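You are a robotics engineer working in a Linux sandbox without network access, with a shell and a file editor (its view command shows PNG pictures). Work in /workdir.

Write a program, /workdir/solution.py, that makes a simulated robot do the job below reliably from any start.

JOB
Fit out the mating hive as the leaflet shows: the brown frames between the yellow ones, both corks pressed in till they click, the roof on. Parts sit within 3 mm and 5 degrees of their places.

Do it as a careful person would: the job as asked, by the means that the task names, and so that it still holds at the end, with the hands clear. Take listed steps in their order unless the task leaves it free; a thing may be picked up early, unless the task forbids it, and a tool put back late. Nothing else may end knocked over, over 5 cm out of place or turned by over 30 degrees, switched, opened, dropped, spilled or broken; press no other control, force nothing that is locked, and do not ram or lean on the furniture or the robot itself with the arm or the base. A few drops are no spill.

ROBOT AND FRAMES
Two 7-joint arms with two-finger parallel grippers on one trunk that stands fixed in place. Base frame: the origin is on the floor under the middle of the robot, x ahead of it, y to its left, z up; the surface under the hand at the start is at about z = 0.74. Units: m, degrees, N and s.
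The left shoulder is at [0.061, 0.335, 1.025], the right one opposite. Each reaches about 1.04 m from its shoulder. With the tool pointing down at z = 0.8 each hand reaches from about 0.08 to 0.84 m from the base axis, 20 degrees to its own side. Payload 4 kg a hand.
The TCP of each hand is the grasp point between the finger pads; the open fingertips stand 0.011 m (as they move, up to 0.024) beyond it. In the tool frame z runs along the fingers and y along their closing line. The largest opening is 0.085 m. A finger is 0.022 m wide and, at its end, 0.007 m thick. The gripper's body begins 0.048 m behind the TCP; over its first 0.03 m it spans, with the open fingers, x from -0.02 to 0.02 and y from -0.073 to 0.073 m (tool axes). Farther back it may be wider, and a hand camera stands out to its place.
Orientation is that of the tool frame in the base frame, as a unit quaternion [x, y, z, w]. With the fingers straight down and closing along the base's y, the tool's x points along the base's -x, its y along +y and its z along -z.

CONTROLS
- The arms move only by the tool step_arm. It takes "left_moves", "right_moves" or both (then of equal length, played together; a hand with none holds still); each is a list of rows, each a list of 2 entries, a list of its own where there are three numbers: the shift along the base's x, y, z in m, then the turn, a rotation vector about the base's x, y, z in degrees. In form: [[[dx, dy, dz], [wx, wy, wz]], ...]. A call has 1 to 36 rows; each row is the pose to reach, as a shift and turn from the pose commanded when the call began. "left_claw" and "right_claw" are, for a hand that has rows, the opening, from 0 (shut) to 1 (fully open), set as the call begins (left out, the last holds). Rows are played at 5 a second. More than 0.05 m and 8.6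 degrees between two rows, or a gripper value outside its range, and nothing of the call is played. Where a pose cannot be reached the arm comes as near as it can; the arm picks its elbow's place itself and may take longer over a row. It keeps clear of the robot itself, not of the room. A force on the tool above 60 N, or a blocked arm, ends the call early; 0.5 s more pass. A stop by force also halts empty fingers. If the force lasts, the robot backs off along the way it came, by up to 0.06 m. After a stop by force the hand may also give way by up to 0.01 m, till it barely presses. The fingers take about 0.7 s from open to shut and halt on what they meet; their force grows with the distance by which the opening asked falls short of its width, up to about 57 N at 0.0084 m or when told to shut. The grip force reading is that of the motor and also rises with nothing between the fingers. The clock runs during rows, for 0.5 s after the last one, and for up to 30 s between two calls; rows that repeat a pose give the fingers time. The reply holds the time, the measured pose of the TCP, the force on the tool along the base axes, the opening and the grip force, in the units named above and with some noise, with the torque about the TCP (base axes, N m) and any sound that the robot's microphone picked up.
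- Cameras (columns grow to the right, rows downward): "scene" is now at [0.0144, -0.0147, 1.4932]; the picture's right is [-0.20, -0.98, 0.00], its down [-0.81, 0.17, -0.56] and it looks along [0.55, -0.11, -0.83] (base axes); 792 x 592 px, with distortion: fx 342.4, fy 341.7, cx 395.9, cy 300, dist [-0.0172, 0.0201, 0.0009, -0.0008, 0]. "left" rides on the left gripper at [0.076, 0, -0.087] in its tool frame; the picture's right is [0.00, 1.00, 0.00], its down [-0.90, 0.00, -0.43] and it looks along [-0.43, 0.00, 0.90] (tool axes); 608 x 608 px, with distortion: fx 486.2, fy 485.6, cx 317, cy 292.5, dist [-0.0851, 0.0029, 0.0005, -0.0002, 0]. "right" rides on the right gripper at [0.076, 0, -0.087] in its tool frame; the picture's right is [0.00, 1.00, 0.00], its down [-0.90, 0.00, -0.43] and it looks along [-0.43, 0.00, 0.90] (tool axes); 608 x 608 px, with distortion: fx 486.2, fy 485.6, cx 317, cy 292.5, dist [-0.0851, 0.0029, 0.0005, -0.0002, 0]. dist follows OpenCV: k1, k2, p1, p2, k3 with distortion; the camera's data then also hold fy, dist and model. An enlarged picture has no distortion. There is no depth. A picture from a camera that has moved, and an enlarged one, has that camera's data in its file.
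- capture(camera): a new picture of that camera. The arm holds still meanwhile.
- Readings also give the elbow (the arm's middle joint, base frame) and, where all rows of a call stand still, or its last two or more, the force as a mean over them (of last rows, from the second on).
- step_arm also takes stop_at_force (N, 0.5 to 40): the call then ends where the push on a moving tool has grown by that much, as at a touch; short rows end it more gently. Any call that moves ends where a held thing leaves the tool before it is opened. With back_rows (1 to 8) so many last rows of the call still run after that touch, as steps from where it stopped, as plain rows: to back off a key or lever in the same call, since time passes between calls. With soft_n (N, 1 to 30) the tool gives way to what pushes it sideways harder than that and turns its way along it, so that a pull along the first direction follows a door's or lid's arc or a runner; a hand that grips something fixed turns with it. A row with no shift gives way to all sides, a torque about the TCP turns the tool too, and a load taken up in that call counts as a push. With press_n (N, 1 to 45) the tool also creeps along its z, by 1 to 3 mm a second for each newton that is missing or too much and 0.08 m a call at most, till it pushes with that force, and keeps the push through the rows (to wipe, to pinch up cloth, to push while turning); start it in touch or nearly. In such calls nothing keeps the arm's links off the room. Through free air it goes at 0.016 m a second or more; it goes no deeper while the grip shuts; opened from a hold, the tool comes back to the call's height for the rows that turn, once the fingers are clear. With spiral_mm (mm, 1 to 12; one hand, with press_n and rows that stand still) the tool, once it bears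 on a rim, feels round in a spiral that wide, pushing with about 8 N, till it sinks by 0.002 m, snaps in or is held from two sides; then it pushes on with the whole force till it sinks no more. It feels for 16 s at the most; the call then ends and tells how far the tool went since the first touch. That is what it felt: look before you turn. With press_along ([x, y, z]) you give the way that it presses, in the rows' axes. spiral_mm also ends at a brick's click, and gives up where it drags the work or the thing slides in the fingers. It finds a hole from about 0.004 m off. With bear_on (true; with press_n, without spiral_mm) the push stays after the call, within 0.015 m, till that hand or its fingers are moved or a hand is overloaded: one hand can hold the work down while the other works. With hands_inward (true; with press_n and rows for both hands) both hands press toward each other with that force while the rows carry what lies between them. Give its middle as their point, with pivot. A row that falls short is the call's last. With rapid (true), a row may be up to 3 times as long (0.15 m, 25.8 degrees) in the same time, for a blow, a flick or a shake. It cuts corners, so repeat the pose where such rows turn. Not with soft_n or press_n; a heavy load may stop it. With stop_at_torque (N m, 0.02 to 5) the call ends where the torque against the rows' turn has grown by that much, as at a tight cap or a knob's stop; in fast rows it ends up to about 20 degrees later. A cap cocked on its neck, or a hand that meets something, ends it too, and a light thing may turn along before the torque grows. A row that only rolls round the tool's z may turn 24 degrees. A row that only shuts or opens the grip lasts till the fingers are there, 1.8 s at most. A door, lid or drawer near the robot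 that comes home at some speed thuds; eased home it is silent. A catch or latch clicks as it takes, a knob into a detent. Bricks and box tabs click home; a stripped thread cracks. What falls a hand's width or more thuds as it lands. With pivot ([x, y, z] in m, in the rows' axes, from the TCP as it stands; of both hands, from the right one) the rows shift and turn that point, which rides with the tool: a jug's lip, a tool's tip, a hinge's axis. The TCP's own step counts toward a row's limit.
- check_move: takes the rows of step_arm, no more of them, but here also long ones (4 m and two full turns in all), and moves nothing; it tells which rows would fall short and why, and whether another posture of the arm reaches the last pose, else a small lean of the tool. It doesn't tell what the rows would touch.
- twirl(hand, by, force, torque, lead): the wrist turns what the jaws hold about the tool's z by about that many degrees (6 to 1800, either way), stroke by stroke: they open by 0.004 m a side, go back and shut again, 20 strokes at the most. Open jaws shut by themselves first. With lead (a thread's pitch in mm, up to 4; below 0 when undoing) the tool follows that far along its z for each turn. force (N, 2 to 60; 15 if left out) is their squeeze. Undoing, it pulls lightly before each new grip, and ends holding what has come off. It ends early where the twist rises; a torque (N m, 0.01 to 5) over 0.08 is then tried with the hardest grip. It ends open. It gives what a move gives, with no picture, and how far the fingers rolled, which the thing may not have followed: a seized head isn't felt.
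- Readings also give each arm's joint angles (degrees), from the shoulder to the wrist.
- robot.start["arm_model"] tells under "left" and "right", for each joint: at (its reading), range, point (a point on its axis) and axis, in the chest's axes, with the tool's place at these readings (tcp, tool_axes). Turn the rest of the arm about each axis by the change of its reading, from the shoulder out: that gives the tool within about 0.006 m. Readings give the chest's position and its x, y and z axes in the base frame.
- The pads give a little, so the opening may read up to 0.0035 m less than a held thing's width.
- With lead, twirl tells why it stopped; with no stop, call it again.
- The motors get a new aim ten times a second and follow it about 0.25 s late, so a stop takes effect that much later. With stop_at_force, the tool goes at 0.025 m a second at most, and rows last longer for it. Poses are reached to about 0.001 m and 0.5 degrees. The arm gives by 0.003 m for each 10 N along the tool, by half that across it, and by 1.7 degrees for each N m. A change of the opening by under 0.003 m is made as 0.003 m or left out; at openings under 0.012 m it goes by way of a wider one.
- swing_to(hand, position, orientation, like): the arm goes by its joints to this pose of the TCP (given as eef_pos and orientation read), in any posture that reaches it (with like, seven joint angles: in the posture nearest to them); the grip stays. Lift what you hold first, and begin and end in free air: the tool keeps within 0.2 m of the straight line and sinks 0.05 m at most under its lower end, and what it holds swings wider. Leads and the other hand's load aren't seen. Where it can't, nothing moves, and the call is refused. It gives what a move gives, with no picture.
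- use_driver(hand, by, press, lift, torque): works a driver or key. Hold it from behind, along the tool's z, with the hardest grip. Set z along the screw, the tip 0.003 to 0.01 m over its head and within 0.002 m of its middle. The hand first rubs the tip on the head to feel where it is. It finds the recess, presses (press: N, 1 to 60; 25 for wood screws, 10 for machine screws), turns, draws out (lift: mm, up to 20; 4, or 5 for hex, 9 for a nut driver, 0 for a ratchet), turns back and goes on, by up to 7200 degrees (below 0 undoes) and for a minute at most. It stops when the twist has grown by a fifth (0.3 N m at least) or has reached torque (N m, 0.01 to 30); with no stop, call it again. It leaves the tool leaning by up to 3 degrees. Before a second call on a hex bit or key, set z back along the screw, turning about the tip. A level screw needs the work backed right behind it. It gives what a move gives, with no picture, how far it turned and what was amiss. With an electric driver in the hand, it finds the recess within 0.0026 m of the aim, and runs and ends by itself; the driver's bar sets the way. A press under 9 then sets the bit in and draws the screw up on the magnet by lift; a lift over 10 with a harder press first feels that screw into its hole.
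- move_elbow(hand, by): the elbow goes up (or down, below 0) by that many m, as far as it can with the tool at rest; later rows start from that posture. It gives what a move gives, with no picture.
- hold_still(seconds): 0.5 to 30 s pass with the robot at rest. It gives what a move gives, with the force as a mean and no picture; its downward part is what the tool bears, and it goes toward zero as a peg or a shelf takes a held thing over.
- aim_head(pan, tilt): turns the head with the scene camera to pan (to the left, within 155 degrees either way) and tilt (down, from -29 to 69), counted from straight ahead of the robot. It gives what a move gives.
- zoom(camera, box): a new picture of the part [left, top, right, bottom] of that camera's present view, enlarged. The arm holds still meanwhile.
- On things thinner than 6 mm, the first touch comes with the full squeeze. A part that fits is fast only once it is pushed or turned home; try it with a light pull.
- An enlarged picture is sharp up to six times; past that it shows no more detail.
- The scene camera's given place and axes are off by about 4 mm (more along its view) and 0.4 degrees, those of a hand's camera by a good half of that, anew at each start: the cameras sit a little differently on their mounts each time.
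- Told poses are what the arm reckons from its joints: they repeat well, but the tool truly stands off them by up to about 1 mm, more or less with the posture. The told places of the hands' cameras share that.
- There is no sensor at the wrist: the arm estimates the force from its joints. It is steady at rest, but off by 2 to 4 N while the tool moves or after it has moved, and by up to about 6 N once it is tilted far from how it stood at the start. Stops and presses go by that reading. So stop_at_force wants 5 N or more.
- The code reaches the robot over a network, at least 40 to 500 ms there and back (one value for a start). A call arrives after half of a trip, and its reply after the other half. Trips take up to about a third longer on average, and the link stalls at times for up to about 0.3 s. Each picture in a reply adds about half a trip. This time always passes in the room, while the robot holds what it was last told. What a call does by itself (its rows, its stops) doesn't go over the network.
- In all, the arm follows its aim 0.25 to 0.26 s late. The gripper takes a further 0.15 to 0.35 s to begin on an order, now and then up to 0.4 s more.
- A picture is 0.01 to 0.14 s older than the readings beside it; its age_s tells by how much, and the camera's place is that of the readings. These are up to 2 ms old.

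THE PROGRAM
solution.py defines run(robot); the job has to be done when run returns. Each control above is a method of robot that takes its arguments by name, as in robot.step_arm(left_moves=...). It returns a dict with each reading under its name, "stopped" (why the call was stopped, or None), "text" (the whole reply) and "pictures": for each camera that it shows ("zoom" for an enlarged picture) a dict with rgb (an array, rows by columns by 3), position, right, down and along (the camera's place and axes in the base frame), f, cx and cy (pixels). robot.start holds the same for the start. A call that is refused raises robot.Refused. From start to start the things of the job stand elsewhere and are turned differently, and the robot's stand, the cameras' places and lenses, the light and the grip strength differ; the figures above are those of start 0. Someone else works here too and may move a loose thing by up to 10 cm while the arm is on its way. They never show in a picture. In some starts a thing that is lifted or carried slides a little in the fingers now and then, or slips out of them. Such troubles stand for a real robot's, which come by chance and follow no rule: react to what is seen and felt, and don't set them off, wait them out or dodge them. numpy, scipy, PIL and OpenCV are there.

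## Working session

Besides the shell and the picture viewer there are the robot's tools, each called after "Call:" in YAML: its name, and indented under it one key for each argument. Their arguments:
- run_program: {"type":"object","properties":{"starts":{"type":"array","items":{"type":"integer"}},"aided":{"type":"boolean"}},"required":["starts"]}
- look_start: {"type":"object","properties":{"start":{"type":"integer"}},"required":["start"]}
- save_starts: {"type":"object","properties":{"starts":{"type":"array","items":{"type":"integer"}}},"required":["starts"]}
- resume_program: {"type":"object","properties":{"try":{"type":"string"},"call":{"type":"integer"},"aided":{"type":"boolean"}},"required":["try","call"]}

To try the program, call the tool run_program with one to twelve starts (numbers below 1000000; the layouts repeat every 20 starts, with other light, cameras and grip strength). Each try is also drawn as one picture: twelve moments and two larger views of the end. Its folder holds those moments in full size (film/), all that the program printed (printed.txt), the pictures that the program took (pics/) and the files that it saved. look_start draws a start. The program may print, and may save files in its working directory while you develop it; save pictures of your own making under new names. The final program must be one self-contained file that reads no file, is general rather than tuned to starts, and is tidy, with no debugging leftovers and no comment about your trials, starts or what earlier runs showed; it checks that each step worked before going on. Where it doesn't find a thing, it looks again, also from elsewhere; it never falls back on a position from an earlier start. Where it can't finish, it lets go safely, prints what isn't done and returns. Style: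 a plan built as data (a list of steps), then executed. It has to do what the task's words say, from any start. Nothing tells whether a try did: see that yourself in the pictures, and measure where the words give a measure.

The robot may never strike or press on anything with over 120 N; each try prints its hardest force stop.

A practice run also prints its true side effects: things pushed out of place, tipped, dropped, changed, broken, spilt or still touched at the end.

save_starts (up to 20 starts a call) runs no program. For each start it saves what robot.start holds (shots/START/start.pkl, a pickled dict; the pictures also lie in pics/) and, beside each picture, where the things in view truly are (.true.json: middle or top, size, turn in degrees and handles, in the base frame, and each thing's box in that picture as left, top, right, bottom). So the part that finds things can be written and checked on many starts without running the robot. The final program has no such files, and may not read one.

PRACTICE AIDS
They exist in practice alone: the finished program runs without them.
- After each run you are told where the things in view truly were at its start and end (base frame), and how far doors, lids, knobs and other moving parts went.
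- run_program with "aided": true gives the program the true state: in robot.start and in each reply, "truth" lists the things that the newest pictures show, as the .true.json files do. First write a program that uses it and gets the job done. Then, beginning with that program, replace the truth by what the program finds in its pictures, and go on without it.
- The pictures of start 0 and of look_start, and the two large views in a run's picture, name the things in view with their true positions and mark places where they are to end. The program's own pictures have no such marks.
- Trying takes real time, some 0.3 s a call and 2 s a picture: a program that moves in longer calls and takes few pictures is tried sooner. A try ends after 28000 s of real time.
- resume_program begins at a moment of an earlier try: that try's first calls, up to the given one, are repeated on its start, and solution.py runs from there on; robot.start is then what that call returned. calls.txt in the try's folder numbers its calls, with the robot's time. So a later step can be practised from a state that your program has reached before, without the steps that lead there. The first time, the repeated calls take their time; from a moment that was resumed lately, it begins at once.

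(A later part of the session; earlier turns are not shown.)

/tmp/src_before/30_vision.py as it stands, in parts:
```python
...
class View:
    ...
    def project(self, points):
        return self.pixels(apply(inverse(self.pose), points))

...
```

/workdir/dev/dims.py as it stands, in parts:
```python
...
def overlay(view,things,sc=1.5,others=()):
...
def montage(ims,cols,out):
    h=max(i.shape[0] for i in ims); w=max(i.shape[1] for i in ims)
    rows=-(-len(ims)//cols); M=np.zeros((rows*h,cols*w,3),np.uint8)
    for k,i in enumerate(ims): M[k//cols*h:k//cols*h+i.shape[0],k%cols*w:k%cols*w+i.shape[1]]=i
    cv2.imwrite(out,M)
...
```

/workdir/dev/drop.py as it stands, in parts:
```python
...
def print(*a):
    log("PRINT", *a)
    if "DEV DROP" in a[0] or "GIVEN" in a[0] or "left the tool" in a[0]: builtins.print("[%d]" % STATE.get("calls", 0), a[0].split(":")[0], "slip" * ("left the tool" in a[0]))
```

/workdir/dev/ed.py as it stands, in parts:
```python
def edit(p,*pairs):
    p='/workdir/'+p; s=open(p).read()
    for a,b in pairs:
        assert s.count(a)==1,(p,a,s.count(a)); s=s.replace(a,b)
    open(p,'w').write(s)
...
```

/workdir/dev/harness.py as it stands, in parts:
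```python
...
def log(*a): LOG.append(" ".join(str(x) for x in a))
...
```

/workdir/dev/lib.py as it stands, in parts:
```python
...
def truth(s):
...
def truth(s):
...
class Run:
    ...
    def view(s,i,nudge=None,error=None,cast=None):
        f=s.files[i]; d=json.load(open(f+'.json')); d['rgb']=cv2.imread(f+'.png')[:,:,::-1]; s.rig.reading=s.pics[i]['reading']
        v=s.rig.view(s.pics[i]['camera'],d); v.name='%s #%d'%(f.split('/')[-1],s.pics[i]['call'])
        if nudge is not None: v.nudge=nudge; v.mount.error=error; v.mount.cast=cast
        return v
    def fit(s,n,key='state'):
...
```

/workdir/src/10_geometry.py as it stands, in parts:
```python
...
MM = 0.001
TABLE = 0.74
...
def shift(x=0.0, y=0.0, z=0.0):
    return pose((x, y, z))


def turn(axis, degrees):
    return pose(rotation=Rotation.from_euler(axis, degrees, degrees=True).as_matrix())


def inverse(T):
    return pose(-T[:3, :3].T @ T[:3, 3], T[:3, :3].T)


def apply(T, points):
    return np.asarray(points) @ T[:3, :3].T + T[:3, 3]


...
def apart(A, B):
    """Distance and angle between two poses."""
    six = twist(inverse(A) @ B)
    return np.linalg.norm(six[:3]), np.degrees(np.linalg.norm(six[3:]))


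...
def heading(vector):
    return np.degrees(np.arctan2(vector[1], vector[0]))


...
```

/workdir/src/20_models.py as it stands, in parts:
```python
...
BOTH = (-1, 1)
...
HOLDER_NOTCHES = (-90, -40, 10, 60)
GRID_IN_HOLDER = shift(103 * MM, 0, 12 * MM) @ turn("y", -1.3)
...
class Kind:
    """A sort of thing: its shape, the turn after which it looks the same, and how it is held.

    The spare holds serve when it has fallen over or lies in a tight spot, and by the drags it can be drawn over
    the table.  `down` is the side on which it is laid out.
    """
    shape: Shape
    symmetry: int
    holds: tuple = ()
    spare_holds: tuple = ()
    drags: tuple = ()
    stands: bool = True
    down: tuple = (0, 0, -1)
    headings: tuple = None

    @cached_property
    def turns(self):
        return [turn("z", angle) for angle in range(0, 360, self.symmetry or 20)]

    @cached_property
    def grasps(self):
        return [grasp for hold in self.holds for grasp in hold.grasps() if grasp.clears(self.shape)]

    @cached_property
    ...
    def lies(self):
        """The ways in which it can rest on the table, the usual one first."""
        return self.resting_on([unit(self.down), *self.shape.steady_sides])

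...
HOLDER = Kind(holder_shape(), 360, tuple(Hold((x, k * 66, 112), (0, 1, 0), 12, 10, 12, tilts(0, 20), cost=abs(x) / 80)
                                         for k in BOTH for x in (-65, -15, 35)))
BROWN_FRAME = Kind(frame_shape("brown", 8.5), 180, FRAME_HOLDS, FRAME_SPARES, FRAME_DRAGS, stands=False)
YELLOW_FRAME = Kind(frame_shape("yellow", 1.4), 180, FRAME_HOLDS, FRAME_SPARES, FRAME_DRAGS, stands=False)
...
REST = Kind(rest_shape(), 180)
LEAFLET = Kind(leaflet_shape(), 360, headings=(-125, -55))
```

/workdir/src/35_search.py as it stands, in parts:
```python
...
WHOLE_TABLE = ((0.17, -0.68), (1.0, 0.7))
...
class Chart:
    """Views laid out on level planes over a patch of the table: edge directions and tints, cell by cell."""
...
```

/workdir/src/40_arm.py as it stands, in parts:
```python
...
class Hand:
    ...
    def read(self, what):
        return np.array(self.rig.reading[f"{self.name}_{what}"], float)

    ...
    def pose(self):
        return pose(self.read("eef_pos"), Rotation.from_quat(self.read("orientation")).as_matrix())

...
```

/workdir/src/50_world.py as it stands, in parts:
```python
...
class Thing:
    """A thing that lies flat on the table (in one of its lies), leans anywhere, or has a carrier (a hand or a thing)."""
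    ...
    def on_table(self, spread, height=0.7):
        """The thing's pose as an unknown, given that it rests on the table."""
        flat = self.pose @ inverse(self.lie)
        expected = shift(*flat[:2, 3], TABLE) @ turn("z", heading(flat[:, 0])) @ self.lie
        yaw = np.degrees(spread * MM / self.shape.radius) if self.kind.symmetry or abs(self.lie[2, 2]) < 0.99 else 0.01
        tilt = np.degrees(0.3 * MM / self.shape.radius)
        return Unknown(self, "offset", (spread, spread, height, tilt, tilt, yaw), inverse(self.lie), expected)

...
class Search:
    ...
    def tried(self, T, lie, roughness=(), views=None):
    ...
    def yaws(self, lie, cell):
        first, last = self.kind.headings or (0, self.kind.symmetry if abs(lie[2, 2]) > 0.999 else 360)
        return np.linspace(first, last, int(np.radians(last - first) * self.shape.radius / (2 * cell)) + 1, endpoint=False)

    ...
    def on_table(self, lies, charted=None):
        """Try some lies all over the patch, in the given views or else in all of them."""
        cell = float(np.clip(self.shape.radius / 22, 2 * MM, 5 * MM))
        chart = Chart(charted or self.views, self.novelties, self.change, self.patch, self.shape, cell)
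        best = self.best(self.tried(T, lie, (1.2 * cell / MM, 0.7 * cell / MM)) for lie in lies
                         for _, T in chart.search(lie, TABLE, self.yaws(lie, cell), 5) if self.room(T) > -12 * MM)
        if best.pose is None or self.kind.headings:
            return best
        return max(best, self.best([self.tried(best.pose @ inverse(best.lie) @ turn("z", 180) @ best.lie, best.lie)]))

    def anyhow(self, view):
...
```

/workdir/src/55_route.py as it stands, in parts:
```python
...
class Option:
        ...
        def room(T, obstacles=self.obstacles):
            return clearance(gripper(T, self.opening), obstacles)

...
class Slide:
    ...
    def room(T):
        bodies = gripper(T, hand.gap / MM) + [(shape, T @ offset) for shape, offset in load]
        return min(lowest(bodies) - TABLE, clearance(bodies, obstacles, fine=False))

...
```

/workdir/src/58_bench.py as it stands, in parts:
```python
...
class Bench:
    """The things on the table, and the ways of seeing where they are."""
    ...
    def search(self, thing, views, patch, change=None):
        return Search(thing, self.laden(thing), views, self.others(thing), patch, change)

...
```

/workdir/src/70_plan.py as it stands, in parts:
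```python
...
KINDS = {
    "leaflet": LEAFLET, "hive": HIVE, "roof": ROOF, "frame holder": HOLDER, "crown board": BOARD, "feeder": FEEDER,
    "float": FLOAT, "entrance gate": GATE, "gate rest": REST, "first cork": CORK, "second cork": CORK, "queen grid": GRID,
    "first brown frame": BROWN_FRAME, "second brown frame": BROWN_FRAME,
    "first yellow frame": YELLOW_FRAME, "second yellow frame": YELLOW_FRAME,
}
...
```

```bash
cd /workdir && sed -n 128,233p src/35_search.py; cat dev/lib.py | head -80; ls dev; ls shots | head -50 | tr '\n' ' '; ls survey | head -30 | tr '\n' ' '
```

```text
            for view in self.views:
                pixels = view.project(grid)
                room = np.minimum(pixels, view.size - 1 - pixels).min(2) - 3
                use = room > best
                if not use.any():
                    continue
                best[use] = room[use]
                span = self.cell * view.focal[0] / np.linalg.norm(grid[use].mean(0) - view.pose[:3, 3])
                soft = cv2.GaussianBlur(view.rgb, (0, 0), max(0.3, 0.35 * span))
                rgb = cv2.remap(soft, pixels.astype(np.float32), None, cv2.INTER_LINEAR, borderMode=cv2.BORDER_REPLICATE)
                log = np.log(rgb + 12)
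                dx, dy = (cv2.Sobel(log, cv2.CV_32F, a, b, scale=0.125) for a, b in ((0, 1), (1, 0)))
                tensor[use] = np.stack([(dx * dx).sum(2), (dx * dy).sum(2), (dy * dy).sum(2)], -1)[use]
                tints[use] = view.tint(rgb)[use]
                new[use] = cv2.remap(self.novelties[view], pixels.astype(np.float32), None, cv2.INTER_LINEAR)[use]
            xx, xy, yy = np.moveaxis(tensor, 2, 0)
            total = (xx + yy + 0.07 ** 2) / np.maximum(new, 0.3)
            allowed = self.change.allows(grid).astype(np.float32) if self.change else 1.0
            edges = []
            for angle in np.arange(DIRECTIONS) * 2 * np.pi / DIRECTIONS:
                along = np.maximum((np.cos(angle) * (xx - yy) + 2 * np.sin(angle) * xy) / total, 0).astype(np.float32)
                edges.append(0.5 * allowed * (along + cv2.dilate(along, np.ones((3, 3), np.uint8))))
            self.layers[key] = edges, tints, {}
        return self.layers[key]

    def paint(self, z, paint):
        _, tints, paints = self.layer(z)
        if paint not in paints:
            paints[paint] = likeness(tints, paint).astype(np.float32)
        return paints[paint]

    def search(self, lie, height, yaws, count):
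        """Scores and poses at which the shape would explain the chart; it lies as `lie`, raised, moved and turned."""
        shape = self.shape
        eye = self.views[0].pose[:3, 3] - (self.xs.mean(), self.ys.mean(), TABLE)
        slant = 15 * round(np.degrees(np.arccos(unit(eye)[2])) / 15)
        rim = int(shape.radius / self.cell) + 2
        rows, columns = len(self.xs) - 2 * rim, len(self.ys) - 2 * rim
        if min(rows, columns) < 1:
            return []
        found, clear = [], max(2, int(min(0.5 * shape.radius, 12 * MM) / self.cell))
        for yaw in yaws:
            def cells(points):
                turned = (points[:, 0] + 1j * points[:, 1]) * np.exp(1j * np.radians(yaw)) / self.cell
                return (np.clip(np.c_[turned.real, turned.imag].round().astype(int), -rim, rim) + rim).tolist()

            bearing = 45 * round((heading(eye) - yaw) / 45) % 360 if slant else 0
            edges, spots = stencil(shape, tuple(lie.ravel().round(4)), bearing, slant)
            score = np.zeros((rows, columns), np.float32)
            for (i, j), (_, _, z, angle) in zip(cells(edges), edges.tolist()):
                direction = int(round((angle + yaw) / 180 * DIRECTIONS)) % DIRECTIONS
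                score += self.layer(height + z)[0][direction][i:i + rows, j:j + columns]
            score /= len(edges)
            for patch in spots:
                fits = sum(self.paint(height + z, int(paint))[i:i + rows, j:j + columns]
                           for (i, j), (_, _, z, paint) in zip(cells(patch), patch.tolist()))
                score *= 0.3 + 0.7 / len(patch) * fits
            for _ in range(count):
                i, j = np.unravel_index(score.argmax(), score.shape)
                if score[i, j] < 0.15:
                    break
                T = shift(self.xs[i + rim], self.ys[j + rim], height) @ turn("z", yaw) @ lie
                found.append((score[i, j] * (0.5 + 0.5 * self.change.explained_by(shape, T) if self.change else 1), yaw, T))
                score[max(0, i - clear):i + clear + 1, max(0, j - clear):j + clear + 1] = 0
        best = []
        for score, yaw, T in sorted(found, key=lambda hint: -hint[0]):
            if all(abs(wrap(yaw - other)) > 25 or np.abs(T - U)[:2, 3].max() > clear * self.cell for _, other, U in best):
                best.append((score, yaw, T))
            if len(best) == count:
                break
        return [(score, T) for score, _, T in best]


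def surface(thing, view, others):
    """Some points of a thing that a view shows: their places in the thing's frame, their paints and their colours."""
    to_camera = inverse(view.pose) @ thing.pose
    corners = apply(to_camera, thing.shape.corners)
    flat = np.clip(corners[:, :2] / np.maximum(corners[:, 2:], 0.02), -1.2, 1.2)
    us, vs = (np.linspace(a, b, 40) for a, b in zip(flat.min(0), flat.max(0)))
    rays = np.stack(np.broadcast_arrays(us[:, None], vs[None], 1.0), -1).reshape(-1, 3)
    depth, body, paints, _ = cast_rays(view.pose, rays, [(t.shape, t.pose) for t in [thing, *others]] + view.blockers)
    pixels = view.pixels(rays)
    seen = (body == 0) & view.inside(pixels)
    return apply(inverse(to_camera), rays[seen] * depth[seen, None]), paints[seen], view.colours(pixels[None])[0, seen]


def paint_agreement(thing, views, others):
    """How well the seen faces of a thing have their paints, for the paint that does worst."""
    scores = {}
    for view in views:
        _, paints, colours = surface(thing, view, others)
        for number in np.unique(paints):
            scores.setdefault(number, []).extend(likeness(view.tint(colours[paints == number]), number))
    return min([np.mean(s) for s in scores.values() if len(s) >= 12], default=0.0)


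def blotchiness(thing, views, others):
    """The share of dark patches on a thing's underside or narrow sides: large where its opening is taken for one."""
    shares, shape = [0.0], thing.shape
    for view in views:
        points, _, colours = surface(thing, view, others)
        for depth in (points[:, 2] - shape.low[2], points[:, 1] - shape.low[1], shape.high[1] - points[:, 1]):
            light = colours[depth < 0.1 * MM].sum(1)
            if len(light) > 25:
                shares.append(np.mean(light < 0.55 * np.percentile(light, 75)))
    return max(shares)
import json, glob, pickle, time, sys, os
from types import SimpleNamespace as NS
for f in sorted(glob.glob('/workdir/src/*.py')): exec(compile(open(f).read(),f,'exec'))
np.set_printoptions(suppress=True,linewidth=160)
exec('def load'+open('/workdir/dev/dims.py').read().split('def load')[1])
TKINDS={'mating hive':HIVE,'frame holder':HOLDER,'foundation frame':YELLOW_FRAME,'comb frame':BROWN_FRAME,'queen grid':GRID,'syrup feeder':FEEDER,'feeder float':FLOAT,'entrance gate':GATE,'crown board':BOARD,'hive roof':ROOF,'feed hole cork':CORK,'gate rest':REST,'leaflet':LEAFLET}
def true_pose(t):
    k=TKINDS[t['name']]; mid=k.shape.middle.copy()
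    if t['name']=='leaflet': mid[1]=0
    return shift(*t['centre'])@turn('z',t['yaw'])@turn('x',t['tilt'] if t['name']=='entrance gate' else 0)@shift(*-mid)
def truth(s):
    T={}
    for c in ['scene','left','right']:
        for t in json.load(open(f'/workdir/shots/{s}/pics/000_{c}.true.json'))['things']:
            if t['name'] in TKINDS: T[(t['name'],tuple(t['centre']))]=t
    out=[]
    for t in T.values():
        o=T_(TKINDS[t['name']].shape,true_pose(t)); o.name=t['name']; out.append(o)
    return out
def start_views(s):
    d=pickle.load(open(f'/workdir/shots/{s}/start.pkl','rb'))
    V={c:View(c,p,Mount()) for c,p in d['pictures'].items()}
    bl=[(sh,pose(d[h+'_eef_pos'],Rotation.from_quat(d[h+'_orientation']).as_matrix())) for h in ('left','right') for sh in gripper_shapes(85)]
    for c,v in V.items(): v.blockers=bl; v.name=f'{s}{c}'
    return V,d
LEAF={0:(0.879,-0.179,-91),1:(0.837,0.039,-82),3:(0.819,0.001,-85),5:(0.887,0.066,-93),6:(0.836,-0.104,-90),7:(0.833,-0.089,-90),10:(0.929,0.035,-82),13:(0.843,-0.026,-87),14:(0.936,-0.056,-95),16:(0.903,-0.115,-88),17:(0.808,-0.099,-88),19:(0.945,-0.001,-98),9:(0.799,0,-78)}
_truth=truth
def truth(s):
    s%=20; out=_truth(s); names=[t.name for t in out]
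    def add(name,c,yaw,tilt=0):
        if name not in names:
            o=T_(TKINDS[name].shape,true_pose(dict(name=name,centre=c,yaw=yaw,tilt=tilt))); o.name=name; out.append(o)
    if s in LEAF: add('leaflet',[*LEAF[s][:2],0.873],LEAF[s][2])
    if s==19: add('entrance gate',[0.757,0.043,0.745],150,67)
    if s==16: add('frame holder',[0.679,0.124,0.802],-90)
    return out
class FakeRobot:
    class Refused(Exception): pass
def survey_views(s):
    recs=pickle.load(open(f'/workdir/survey/{s}/survey.pkl','rb'))
    files=[f[:-4] for f in sorted(glob.glob(f'/workdir/survey/{s}/*.png')) if '/000_' not in f]
    rb=FakeRobot(); rb.start=pickle.load(open(f'/workdir/shots/{s}/start.pkl','rb')); rig=Rig(rb); V=[]
    for r,f in zip(recs,files):
        d=json.load(open(f+'.json')); d['rgb']=cv2.imread(f+'.png')[:,:,::-1]; rig.reading=r['reading']
        v=rig.view(r['camera'],d); v.name=f'{s} '+f.split('/')[-1]; V.append(v)
    return rig,V
SURVEYED=[0,1,3,5,6,7,10,13,14,16,17,19]
class Run:
    def __init__(s,name):
        s.dir=sorted(glob.glob(f'/workdir/runs/{name}*'))[0]; d=pickle.load(open(s.dir+'/fits.pkl','rb')); s.fits,s.pics=d['fits'],d['pics']
        s.files=sorted([f[:-4] for f in glob.glob(s.dir+'/pics/*.png') if '/000_' not in f],key=lambda f:int(f.split('/')[-1].split('_')[0]))
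        rb=FakeRobot(); rb.start=pickle.load(open('/workdir/shots/0/start.pkl','rb')); rb.start['chest position']=s.pics[0]['reading']['chest position']; s.rig=Rig(rb)
    def view(s,i,nudge=None,error=None,cast=None):
        f=s.files[i]; d=json.load(open(f+'.json')); d['rgb']=cv2.imread(f+'.png')[:,:,::-1]; s.rig.reading=s.pics[i]['reading']
        v=s.rig.view(s.pics[i]['camera'],d); v.name='%s #%d'%(f.split('/')[-1],s.pics[i]['call'])
        if nudge is not None: v.nudge=nudge; v.mount.error=error; v.mount.cast=cast
        return v
    def fit(s,n,key='state'):
        F=s.fits[n]; V=[s.view(*x) for x in F['views']]; th={}
        for name,T,c,lie in F[key]:
            th[name]=t=Thing(name,KINDS[name]); t.offset=T; t.lie=lie
        for name,T,c,lie in F[key]:
            if c in th: th[name].pass_to(th[c])
            elif c:
                h=[h for h in s.rig.hands if h.name==c][0]; th[name].pass_to(h); k=KINDS[name]
                g=min(k.grasps,key=lambda g:(lambda a:a[0]/MM+a[1])(apart(inverse(g.tool),th[name].offset))); h.grip=NS(grasp=g,part=th[name],swivel=0,in_hand=inverse(g.tool))
        return Bench(s.rig,list(th.values())),[th[n] for n in F['names']],V
sys.tracebacklimit=4
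brief.sh
dataset.py
dims.py
drop.py
ed.py
explib.py
final_024.py
harness.py
hive_pose.npy
lg.sh
lib.py
m_hive.py
m_hive2.py
m_parts.py
m_parts2.py
m_parts3.py
mont.py
mount_left.npy
name_pics.py
old_drag.txt
pics.py
resume.py
show.py
survey_run.py
t_change.py
t_drag.py
t_evid.py
t_fallen.py
t_find.py
t_find_show.py
t_map.py
t_plan.py
t_rank.py
t_search.py
t_state.py
tints.py
0 1 10 11 12 13 14 15 16 17 18 19 2 3 4 5 6 7 8 9 0 1 10 13 14 16 17 19 3 5 6 7 
```

```bash
cd /workdir && cat dev/t_state.py | head -60; cat dev/show.py | head -50; sed -n 190,330p runs/029_start307/log.txt | grep -v "^#" | cut -c1-190 | head -70
```

```text
# t_state.py RUN CALL PART: plan offline from a run's state
import subprocess,sys
subprocess.run(['python3','/workdir/dev/resume.py',sys.argv[1],sys.argv[2]],capture_output=True)
exec(open('/workdir/dev/t_plan.py').read().split("if __name__")[0])
src=open('/tmp/state.py').read(); exec(src.split('_rig_init = ')[0]); exec('def get_bearings'+src.split('def get_bearings')[1].split('_advance4')[0].replace('rig.scene = rig.capture("scene")','pass'))
rig=Run(sys.argv[1]).rig; th={n:Thing(n,k) for n,k in KINDS.items()}; b=Bench(rig,list(th.values()))
for st in PLAN: th[st.part].seat=Seat(th[st.base],pose(np.array(st.place)*MM),st.way_in)
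get_bearings(rig,b,th); p=th[sys.argv[3].replace('_',' ')]
if __name__=='__main__':
    t0=time.time(); r=route(p,rig.hands,placed(b.others(p)),b.area); print(tell(r),'%.0fs'%(time.time()-t0))
    m=make_room(p,rig.hands,b.others(p),b.laden,b.area,0.11); print('ROOM %.1f'%m.cost,m.first and (m.first.part.name,d(m.first),(m.then.along*1000).round(),m.then.degrees),'%.0fs'%(time.time()-t0))
# show.py run cols size fit[:view]... -> /tmp/show.png (crop round the fitted things)
exec(open('/workdir/dev/lib.py').read())
R=Run(sys.argv[1]); cols=int(sys.argv[2]); size=int(sys.argv[3]); ims=[]
for a in sys.argv[4:]:
    if a[0]=='p':
        i=min(range(len(R.pics)),key=lambda i:abs(R.pics[i]['call']-int(a[1:]))); v=R.view(i); im=cv2.imread(R.files[i]+'.png'); k=size/max(im.shape[:2]); im=cv2.resize(im,None,fx=k,fy=k,interpolation=cv2.INTER_AREA); cv2.putText(im,v.name,(4,14),0,0.5,(0,255,255),1); ims.append(im); continue
    n,_,k=a.partition(':'); b,things,V=R.fit(int(n))
    for v in ([V[int(k)]] if k else V):
        px=v.project(apply(things[-1].pose,things[-1].shape.corners)); lo=np.clip(px.min(0)-25,0,v.size-40); hi=np.clip(px.max(0)+25,40,v.size); sc=min(4,size/(hi-lo).max())
        im=overlay(v,things,sc,[t for t in b.things if t not in things]); lo,hi=(lo*sc).astype(int),(hi*sc).astype(int)
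        im=im[lo[1]:hi[1],lo[0]:hi[0]].copy(); cv2.putText(im,f'fit{n} '+v.name,(4,14),0,0.5,(0,255,255),1); ims.append(im)
montage(ims,cols,'/tmp/show.png')
   fit65 tol1.5 frame holder 0.51 mv0.3/0.1 e(-4.8,29.3,0.0)/-0.3
   fit66 tol4 frame holder 0.50 mv1.9/0.1 e(-4.6,27.8,0.2)/-0.3
   search67 on_table frame holder 0.67 (625,119,802) yaw -80 up(-0.00,0.00,1.00) e(0.3,-0.3,-0.3)/-0.1 1.2s
   fit68 tol1.5 frame holder 0.65 mv0.7/0.2 e(0.1,0.3,0.2)/-0.3
===== queen grid cpu 48
  > take queen grid left cost 1.1 (0, 0, 104) tilt 29 strain 0.2 crowd 0.6 drop 0 swivel 0
   fit69 tol1.5 frame holder 0.50 mv1.0/0.1 e(-0.3,-0.5,-0.2)/-0.2 | queen grid 0.34 mv1.4/0.4 e(-1.0,6.4,0.8)/0.4
   fit70 tol4 frame holder 0.51 mv0.9/0.1 e(-0.2,-0.4,-0.3)/-0.3 | queen grid 0.33 mv1.4/0.4 e(-1.0,6.5,0.7)/0.4
   search71 on_table frame holder 0.13 (723,125,802) yaw -84 up(-0.00,0.00,1.00) e(97.9,5.6,0.1)/-4.1 1.1s
   fit72 tol1.5 frame holder 0.49 mv0.4/0.2 e(-0.1,-0.3,0.0)/-0.1 | queen grid 0.26 mv1.1/0.9 e(-0.2,6.6,1.4)/0.4
   fit73 tol4 frame holder 0.49 mv0.4/0.2 e(-0.1,-0.3,0.0)/-0.1 | queen grid 0.27 mv1.1/1.0 e(-0.2,6.5,1.4)/0.4
   search74 on_table frame holder 0.17 (711,77,802) yaw -173 up(0.00,-0.00,1.00) e(85.7,-42.3,0.1)/87.2 1.7s
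===== queen grid cpu 51
  > put queen grid left cost 0.2 (0, 0, 104) tilt 30 strain 0.2 crowd 0.0 drop 0 swivel 0
   fit75 tol1.5 queen grid 0.63 mv2.0/1.7 e(0.7,-0.1,-0.6)/-0.3 inhand(2.7,-0.1,0.6,0.4,-1.7,-0.2)
   fit76 tol1.5 hive 0.67 mv0.7/0.1 e(-0.9,-1.1,-0.2)/-0.5
   fit77 tol0.8 hive 0.67 mv0.1/0.0 e(-0.8,-1.0,-0.2)/-0.5 | queen grid 0.63 mv1.4/0.3 e(-0.5,-0.2,0.0)/-0.3 inhand(3.1,-0.1,-0.4,0.5,-1.3,-0.2)
   fit78 tol1.5 queen grid 0.64 mv1.2/0.5 e(0.3,-0.2,-0.6)/-0.3 inhand(2.6,0.0,0.3,0.2,-1.7,-0.2)
   fit79 tol1.5 hive 0.69 mv0.1/0.0 e(-0.7,-0.9,-0.2)/-0.5
   fit80 tol0.8 hive 0.69 mv0.1/0.0 e(-0.7,-0.9,-0.1)/-0.5 | queen grid 0.64 mv1.3/0.3 e(-0.8,-0.3,0.1)/-0.4 inhand(3.1,0.0,-0.7,0.3,-1.4,-0.2)
   fit81 tol1.5 hive 0.68 mv0.1/0.1 e(-0.6,0.1,-0.1)/-0.4 | queen grid 0.74 mv0.9/0.1 e(-0.5,-0.4,0.3)/-0.4
===== done queen grid True miss 0.8 mm 0.1 deg
===== feeder cpu 52
  > take feeder right cost 0.3 (0, 30.1, 92) tilt 16 strain 0.1 crowd 0.0 drop 0 swivel 0
   fit82 tol1.5 feeder 0.59 mv1.2/0.1 e(-0.8,1.1,-0.6)/0.4
   fit83 tol1.5 feeder 0.55 mv0.6/0.2 e(-0.4,0.6,-0.4)/0.2
   fit84 tol4 feeder 0.55 mv0.6/0.2 e(-0.4,0.6,-0.4)/0.2
   search85 on_table feeder 0.55 (462,223,790) yaw 18 up(0.00,0.00,1.00) e(-0.3,0.6,-0.3)/0.2 0.6s
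===== feeder cpu 53
  > put feeder right cost 0.2 (0, 30.1, 92) tilt 16 strain 0.1 crowd 0.1 drop 0 swivel 0
   fit86 tol1.5 feeder 0.57 mv0.5/0.2 e(0.7,0.9,-1.3)/-0.3 inhand(-0.3,0.1,0.3,-0.2,-0.1,0.1)
   fit87 tol1.5 hive 0.62 mv1.4/0.0 e(0.4,1.0,-0.3)/-0.4
   fit88 tol0.8 hive 0.62 mv0.1/0.0 e(0.6,0.9,-0.3)/-0.4 | feeder 0.57 mv0.1/0.0 e(0.7,0.9,-1.2)/-0.3 inhand(-0.2,0.1,0.2,-0.2,-0.1,0.1)
   fit89 tol1.5 hive 0.71 mv0.6/0.0 e(0.2,1.2,-0.5)/-0.4 | feeder 0.45 mv1.7/0.4 e(0.3,1.0,-1.9)/-0.5
   fit90 tol4 hive 0.71 mv0.6/0.0 e(0.2,1.2,-0.5)/-0.4 | feeder 0.45 mv1.7/0.4 e(0.3,1.0,-1.9)/-0.5
===== done feeder True miss 1.4 mm 0.4 deg
===== float cpu 54
  > take float right cost 0.1 (0, 0, 94.5) tilt 0 strain 0.0 crowd 0.0 drop 0 swivel 0
   fit91 tol1.5 float 0.58 mv1.0/0.1 e(-0.8,1.3,-0.1)/-0.2
   fit92 tol1.5 float 0.71 mv0.6/0.2 e(-0.8,0.7,-0.3)/-0.4
===== float cpu 55
  > put float right cost 0.1 (0, 0, 94.5) tilt 0 strain 0.0 crowd 0.0 drop 0 swivel 0
   fit93 tol1.5 float 0.65 mv0.9/0.5 e(0.2,0.3,-0.7)/-0.5 inhand(-0.1,-0.1,0.8,-0.2,-0.4,0.2)
   fit94 tol1.5 hive 0.71 mv0.4/0.1 e(0.2,1.3,-0.1)/-0.4 | feeder 0.43 mv1.1/1.6 e(0.1,1.4,-0.8)/-0.4
   fit95 tol4 hive 0.71 mv0.4/0.1 e(0.2,1.3,-0.1)/-0.4 | feeder 0.43 mv1.1/1.6 e(0.1,1.4,-0.8)/-0.4
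   fit96 tol0.8 hive 0.71 mv0.1/0.0 e(0.2,1.3,-0.1)/-0.4 | feeder 0.43 mv0.1/0.1 e(0.2,1.4,-0.8)/-0.4 | float 0.64 mv0.8/0.1 e(0.2,0.7,0.0)/-0.5 inhand(0.3,-0.1,0.1,-0.2,-0.6,0.2)
   fit97 tol1.5 float 0.63 mv0.5/0.2 e(0.8,0.2,-0.5)/-0.6 inhand(0.0,-0.1,0.6,-0.1,-0.4,0.2)
   fit98 tol1.5 hive 0.71 mv0.2/0.0 e(0.0,1.4,-0.2)/-0.4 | feeder 0.42 mv0.2/0.0 e(-0.0,1.5,-0.9)/-0.3
   fit99 tol4 hive 0.71 mv0.2/0.0 e(0.0,1.4,-0.2)/-0.4 | feeder 0.43 mv0.2/0.1 e(-0.0,1.5,-0.9)/-0.3
   fit100 tol0.8 hive 0.71 mv0.1/0.0 e(0.2,1.4,-0.2)/-0.4 | feeder 0.41 mv0.2/0.2 e(0.1,1.6,-0.9)/-0.3 | float 0.62 mv0.7/0.1 e(0.8,0.5,0.1)/-0.5 inhand(0.4,-0.2,-0.0,-0.1,-0.6,0.2)
   fit101 tol1.5 float 0.58 mv0.9/0.2 e(0.1,0.1,-0.8)/-0.5 inhand(0.2,-0.1,0.8,-0.2,-0.3,0.1)
   fit102 tol1.5 hive 0.71 mv0.2/0.0 e(0.2,1.4,-0.1)/-0.4 | feeder 0.41 mv0.2/0.1 e(0.1,1.8,-0.8)/-0.3
   fit103 tol4 hive 0.71 mv0.2/0.0 e(0.2,1.4,-0.1)/-0.4 | feeder 0.41 mv0.2/0.1 e(0.1,1.7,-0.8)/-0.3
   fit104 tol0.8 hive 0.71 mv0.1/0.0 e(0.3,1.4,-0.1)/-0.4 | feeder 0.41 mv0.1/0.1 e(0.2,1.8,-0.8)/-0.3 | float 0.58 mv0.8/0.2 e(0.1,0.5,-0.1)/-0.5 inhand(0.7,-0.1,0.1,-0.2,-0.5,0.1)
   fit105 tol1.5 hive 0.73 mv0.4/0.0 e(0.4,1.0,-0.1)/-0.4 | feeder 0.44 mv0.4/0.1 e(0.3,1.1,-0.6)/-0.4 | float 0.40 mv1.6/1.2 e(0.9,0.8,-0.8)/-0.6
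   fit106 tol4 hive 0.73 mv0.4/0.0 e(0.4,1.0,-0.1)/-0.4 | feeder 0.44 mv0.4/0.1 e(0.3,1.0,-0.6)/-0.4 | float 0.40 mv1.6/1.2 e(0.9,0.8,-0.8)/-0.6
===== done float True miss 1.2 mm 1.2 deg
===== first brown frame cpu 59
  > take first brown frame left cost 0.1 (0, 0, 97) tilt 10 strain 0.1 crowd 0.0 drop 0 swivel 0
   fit107 tol1.5 frame holder 0.62 mv3.4/0.0 e(0.3,0.0,0.1)/-0.1 | first brown frame 0.06 mv3.2/0.1 e(16.5,-98.2,-0.1)/0.0
   fit108 tol4 frame holder 0.62 mv3.4/0.0 e(0.3,0.0,0.1)/-0.1 | first brown frame 0.06 mv3.2/0.1 e(16.5,-98.2,-0.1)/0.0
PRINT first brown frame: the first brown frame is not where it was
===== first brown frame cpu 60
   fit109 tol1.5 leaflet 0.03 mv2.7/0.4 e(-35.9,10.6,-0.4)/0.5
   fit110 tol4 leaflet 0.82 mv15.7/0.2 e(-27.3,-0.4,-0.3)/-0.1
   fit111 tol1.5 hive 0.62 mv1.1/0.1 e(-0.1,-0.0,0.1)/-0.5
   fit112 tol1.5 frame holder 0.57 mv0.3/0.1 e(0.3,-0.3,0.2)/-0.2
   search113 on_table first brown frame 0.37 (645,63,791) yaw -82 up(0.00,0.00,-1.00) e(26.5,-98.4,-19.9)/-1.9 2.2s
   search113 on_table first brown frame 0.33 (641,64,791) yaw 100 up(0.00,0.00,-1.00) e(22.7,-97.4,-19.9)/-0.1 1.9s
   search113 at first brown frame 0.33 (644,64,805) yaw -80 up(-0.01,-0.01,-1.00) e(26.1,-97.1,-6.1)/0.2 0.1s
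```

```bash
cd /workdir && export OMP_NUM_THREADS=1 OPENBLAS_NUM_THREADS=1 && cat > /tmp/t1.py <<'E'
exec(open('/workdir/dev/lib.py').read())
R=Run('029_start307'); F=R.fits[19]
b,things,V=R.fit(19) if False else (None,None,None)
V=[R.view(*x) for x in F['views']]
th={n:Thing(n,k) for n,k in KINDS.items()}
for name,T,c,lie in F['state']:
    th[name].offset=T; th[name].lie=lie
holder=th['frame holder']; frames=[t for t in th.values() if t.kind in (BROWN_FRAME,YELLOW_FRAME)]
for part, offset in zip(frames + [th['queen grid']], [shift(x * MM, 0, 20 * MM) for x in HOLDER_NOTCHES] + [GRID_IN_HOLDER]):
    part.carrier, part.offset = holder, offset
b=Bench(R.rig,list(th.values()))
s=b.search(holder,V,WHOLE_TABLE)
lie=HOLDER.lies[0]
cell = float(np.clip(s.shape.radius / 22, 2 * MM, 5 * MM))
chart = Chart(s.views, s.novelties, None, s.patch, s.shape, cell)
for sc,T in chart.search(lie,TABLE,s.yaws(lie,cell),14):
    r=s.tried(T,lie,(1.2*cell/MM,0.7*cell/MM))
    print('%.3f'%sc,(T[:2,3]/MM).round(),round(heading(T[:,0])),'room %.0f'%(s.room(T)/MM),'->%.2f'%r.score,(r.pose[:2,3]/MM).round(),round(heading(r.pose[:,0])))
T=shift(0.619,0.153,TABLE)@turn('z',-80); r=s.tried(T,lie,(4,)); print('true',r.score,r.pose[:2,3])
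for v in V: print(v.name,v.project(np.array([0.619,0.153,0.8])).round(),v.size)
holder.offset=r.pose; holder.shape=s.shape
montage([overlay(V[i],[holder],1,[]) for i in (0,1,3,4)],2,'/tmp/show.png')
E
python3 /tmp/t1.py 2>&1 | tail -30
```

```text
0.637 [617. 202.] -89 room 0 ->0.35 [611. 203.] -81
0.626 [622. 162.] -89 room 0 ->0.21 [620. 160.] -86
0.611 [622. 152.] -93 room 0 ->0.26 [622. 151.] -85
0.601 [627. 177.] -89 room 0 ->0.16 [623. 178.] -87
0.589 [617. 187.] 93 room 0 ->0.41 [614. 184.] 99
0.584 [607. 187.] -96 room 0 ->0.15 [608. 190.] -95
0.570 [637. 157.] -85 room 0 ->0.35 [631. 156.] -80
0.569 [622. 172.] 93 room 0 ->0.18 [621. 174.] 88
0.567 [632.  82.] 100 room -6 ->0.37 [631.  85.] 99
0.566 [622. 137.] 96 room 0 ->0.40 [623. 134.] 99
0.561 [607. 177.] -93 room 0 ->0.16 [613. 176.] -90
0.561 [627. 107.] -82 room 0 ->0.45 [627. 105.] -81
0.559 [617. 217.] -93 room 0 ->0.14 [615. 216.] -93
0.554 [617. 102.] 82 room 0 ->0.15 [616. 100.] 84
true 0.5850289357968392 [0.6193322  0.15424937]
043_zoom #35 [810.  -9.] [792 588]
044_zoom #36 [226. -10.] [792 588]
045_zoom #37 [-358.   -7.] [792 588]
046_zoom #38 [719. 375.] [792 588]
047_zoom #39 [204. 377.] [792 588]
048_zoom #40 [-310.  377.] [792 588]
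```

View /tmp/show.png

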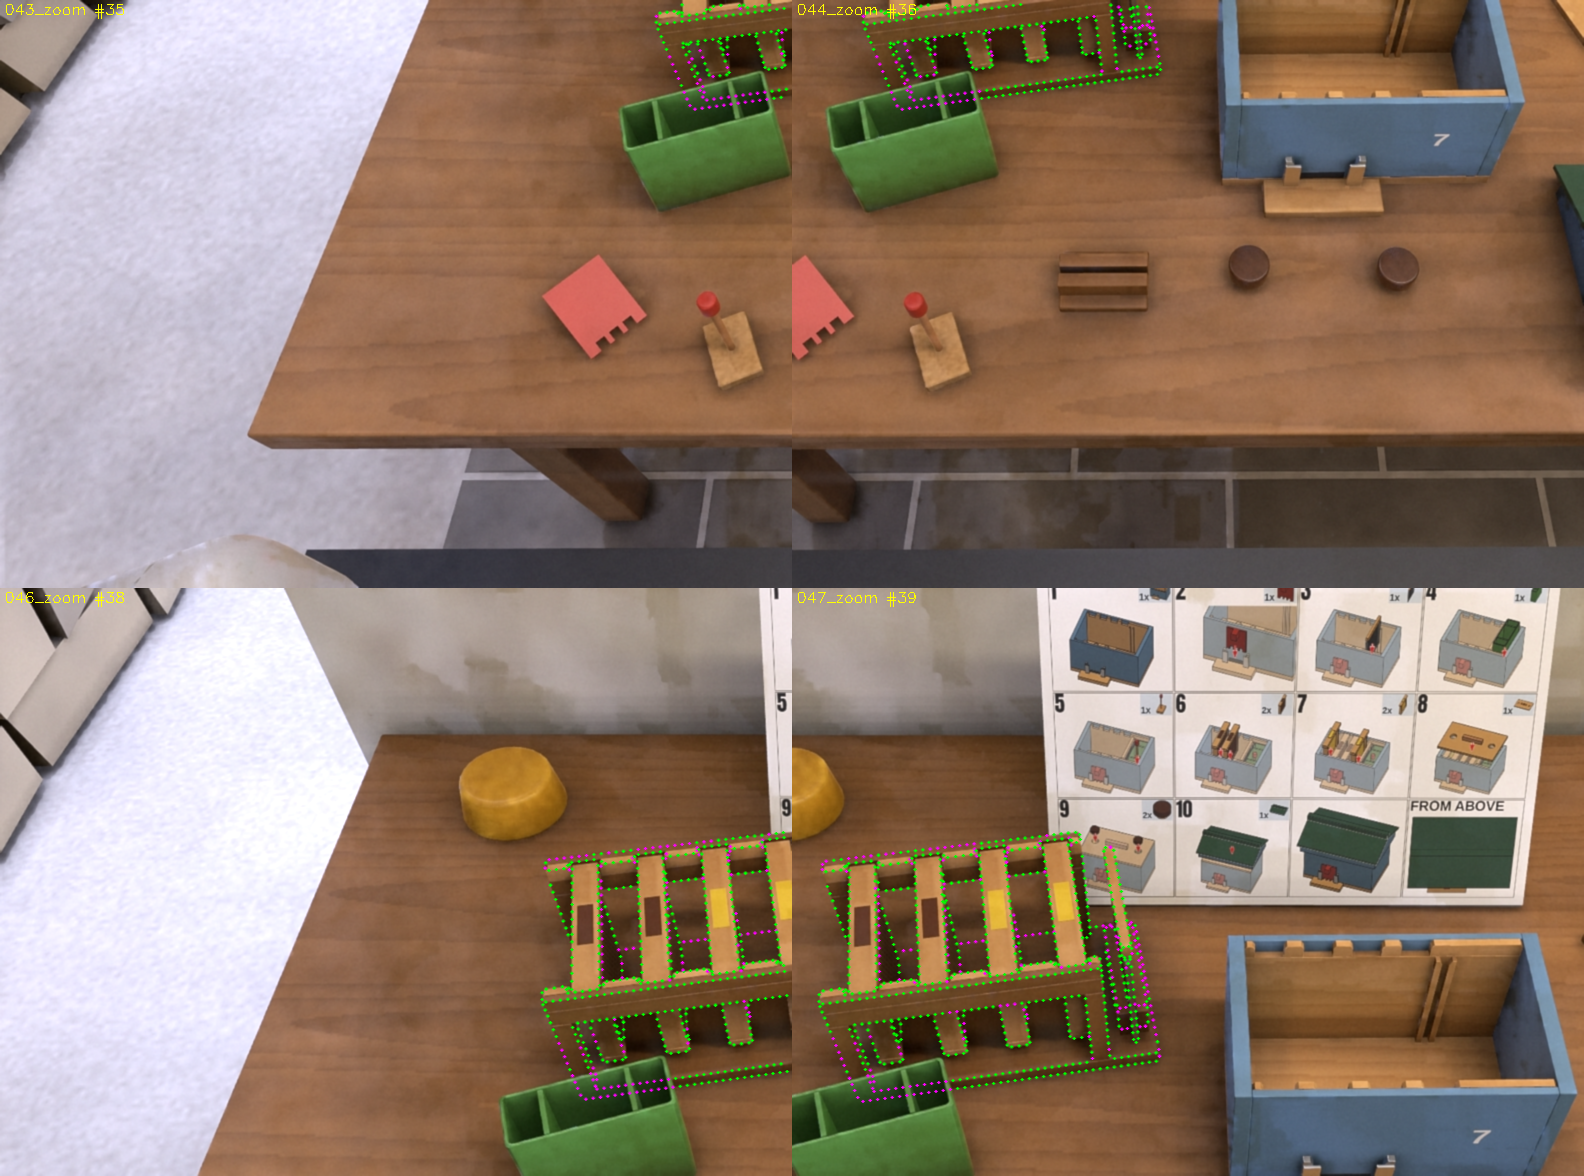

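```bash
cd /workdir && export OMP_NUM_THREADS=1 OPENBLAS_NUM_THREADS=1 && cat > dev/t_first.py <<'E'
# t_first.py PART(0/1) name...: repeat the first search for things on all recorded runs
exec(open('/workdir/dev/lib.py').read())
if os.path.exists('/tmp/patch.py'): exec(open('/tmp/patch.py').read())
names=[n.replace('_',' ') for n in sys.argv[2:]]
dirs=[d for d in sorted(glob.glob('/workdir/runs/0*')) if os.path.exists(d+'/fits.pkl') and os.path.exists(d+'/log.txt') and 'search19' in open(d+'/log.txt').read()[:6000] and 'leaflet' in open(d+'/log.txt').read()[:600]]
seen={}
for d in dirs: seen[d.split('start')[1]]=d
for d in list(seen.values())[int(sys.argv[1])::2]:
    R=Run(d.split('/')[-1]); s=int(d.split('start')[1]); out=[]
    for name in names:
        n=next((i for i,F in enumerate(R.fits) if F['names']==[name] and 'patch' in F),None)
        if n is None: continue
        F=R.fits[n]; V=[R.view(*x) for x in F['views']]
        th={k:Thing(k,v) for k,v in KINDS.items()}
        for k,T,c,lie in F['state']: th[k].offset=T; th[k].lie=lie
        holder=th['frame holder']; frames=[t for t in th.values() if t.kind in (BROWN_FRAME,YELLOW_FRAME)]
        for part, offset in zip(frames + [th['queen grid']], [shift(x * MM, 0, 20 * MM) for x in HOLDER_NOTCHES] + [GRID_IN_HOLDER]):
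            part.carrier, part.offset = holder, offset
        b=Bench(R.rig,list(th.values())); t=th[name]; t0=time.process_time()
        r=b.search(t,V,WHOLE_TABLE).on_table(t.kind.lies[:1])
        tt=[x for x in truth(s) if x.shape is t.shape]
        e=min((np.linalg.norm(apply(x.pose,t.shape.middle)-apply(r.pose,t.shape.middle))/MM,min(apart(x.pose@a,r.pose)[1] for a in t.kind.turns)) for x in tt) if tt and r.pose is not None else (-1,-1)
        out.append('%s %.2f e%.0f/%.0f %.1fs%s'%(name[:8],r.score,*e,time.process_time()-t0,' <<<' if e[0]>14 else ''))
    print(d.split('/')[-1],' | '.join(out),flush=True)
E
python3 - <<'E'
exec(open('dev/ed.py').read())
edit('src/20_models.py',
('''    the table.  `down` is the side on which it is laid out.
''','''    the table.  `down` is the side on which it is laid out.  At a glance it may be mistaken for its `lookalikes`:
    itself, shifted along its x (mm) and turned about the upright.
'''),
('''    headings: tuple = None
''','''    headings: tuple = None
    lookalikes: tuple = ((0, 180),)
'''),
('''                                         for k in BOTH for x in (-65, -15, 35)))
''','''                                         for k in BOTH for x in (-65, -15, 35)),
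              lookalikes=((-50, 0), (50, 0), (-80, 180), (-30, 180), (20, 180)))
'''),
('headings=(-125, -55))','headings=(-125, -55), lookalikes=())'))
edit('src/50_world.py',
('''        if best.pose is None or self.kind.headings:
            return best
        return max(best, self.best([self.tried(best.pose @ inverse(best.lie) @ turn("z", 180) @ best.lie, best.lie)]))
''','''        while best.score:
            flat, lie = best.pose @ inverse(best.lie), best.lie
            rival = self.best(self.tried(flat @ shift(x * MM) @ turn("z", angle) @ lie, lie, (4,) * (x != 0))
                              for x, angle in self.kind.lookalikes)
            best, gain = max(best, rival), rival.score - best.score
            if gain < 0.02:
                break
        return best
'''))
E
rm -f /tmp/patch.py; (python3 dev/t_first.py 0 frame_holder hive > /tmp/o0 2>&1 & python3 dev/t_first.py 1 frame_holder hive > /tmp/o1 2>&1; wait); cat /tmp/o0 /tmp/o1 | cut -c1-150 | tail -70
```

```text
019_start0 frame ho 0.66 e1/0 4.8s | hive 0.67 e7/0 2.2s
011_start2 frame ho 0.60 e2/0 2.8s | hive 0.68 e7/0 1.8s
012_start10 frame ho 0.71 e2/0 3.6s | hive 0.73 e5/0 2.2s
012_start4 frame ho 0.67 e0/0 4.3s | hive 0.76 e5/0 2.1s
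012_start7 frame ho 0.58 e2/0 4.4s | hive 0.70 e5/1 2.6s
013_start1 frame ho 0.66 e1/0 5.0s | hive 0.72 e1/0 2.3s
013_start12 frame ho 0.68 e2/0 4.0s | hive 0.69 e3/0 2.4s
014_start13 frame ho 0.69 e1/1 5.6s | hive 0.68 e8/0 2.3s
020_start109 frame ho 0.67 e2/0 5.4s | hive 0.74 e2/1 2.3s
020_start114 frame ho 0.64 e2/0 4.6s | hive 0.59 e10/0 2.3s
020_start116 frame ho 0.70 e1/0 4.1s | hive 0.76 e5/1 2.7s
020_start118 frame ho 0.65 e0/0 2.8s | hive 0.73 e3/0 2.3s
022_start100 frame ho 0.66 e1/0 5.0s | hive 0.67 e6/0 2.3s
022_start104 frame ho 0.62 e1/0 4.5s | hive 0.63 e6/0 2.0s
022_start110 frame ho 0.70 e1/0 3.6s | hive 0.75 e4/0 2.2s
025_start122 frame ho 0.57 e1/0 2.9s | hive 0.51 e6/0 1.8s
025_start126 frame ho 0.65 e0/0 4.5s | hive 0.74 e2/1 2.2s
025_start132 frame ho 0.69 e1/0 3.6s | hive 0.71 e1/0 2.1s
029_start300 frame ho 0.68 e1/0 4.6s | hive 0.68 e3/1 2.0s
029_start302 frame ho 0.60 e1/0 2.7s | hive 0.70 e5/0 1.8s
029_start304 frame ho 0.65 e0/0 4.2s | hive 0.72 e11/1 1.9s
029_start306 frame ho 0.66 e3/0 4.5s | hive 0.71 e6/0 2.3s
029_start308 frame ho 0.69 e1/1 4.6s | hive 0.68 e12/1 2.5s
011_start14 frame ho 0.57 e1/0 4.2s | hive 0.64 e6/0 2.1s
019_start6 frame ho 0.61 e1/0 4.7s | hive 0.69 e7/0 2.4s
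012_start19 frame ho 0.68 e1/0 3.2s | hive 0.73 e2/0 2.1s
012_start5 frame ho 0.60 e1/0 3.7s | hive 0.73 e3/0 2.0s
012_start8 frame ho 0.68 e1/0 4.9s | hive 0.70 e3/0 2.8s
013_start11 frame ho 0.68 e0/0 4.2s | hive 0.75 e5/0 2.5s
019_start3 frame ho 0.67 e2/1 5.0s | hive 0.75 e4/0 2.5s
014_start15 frame ho 0.68 e1/1 5.2s | hive 0.70 e9/0 2.4s
020_start113 frame ho 0.69 e0/1 5.4s | hive 0.67 e6/0 2.4s
020_start115 frame ho 0.68 e2/0 5.2s | hive 0.73 e4/0 2.4s
020_start117 frame ho 0.71 e1/1 5.2s | hive 0.76 e3/0 2.5s
020_start119 frame ho 0.67 e2/1 3.4s | hive 0.72 e4/0 2.3s
022_start102 frame ho 0.62 e2/1 3.1s | hive 0.71 e7/0 2.0s
022_start107 frame ho 0.61 e4/0 4.3s | hive 0.73 e8/0 2.5s
022_start111 frame ho 0.68 e0/0 3.9s | hive 0.74 e9/0 2.2s
025_start123 frame ho 0.66 e3/1 4.4s | hive 0.75 e3/0 2.1s
025_start128 frame ho 0.68 e1/0 4.5s | hive 0.68 e5/1 2.5s
025_start135 frame ho 0.71 e1/0 4.6s | hive 0.75 e5/0 2.1s
029_start301 frame ho 0.66 e1/0 4.5s | hive 0.72 e5/0 2.0s
029_start303 frame ho 0.65 e1/0 4.4s | hive 0.74 e3/0 2.2s
029_start305 frame ho 0.62 e2/0 3.6s | hive 0.62 e6/0 1.9s
029_start307 frame ho 0.59 e1/1 5.5s | hive 0.55 e11/0 2.6s
029_start309 frame ho 0.69 e1/0 5.1s | hive 0.73 e4/0 2.2s
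```

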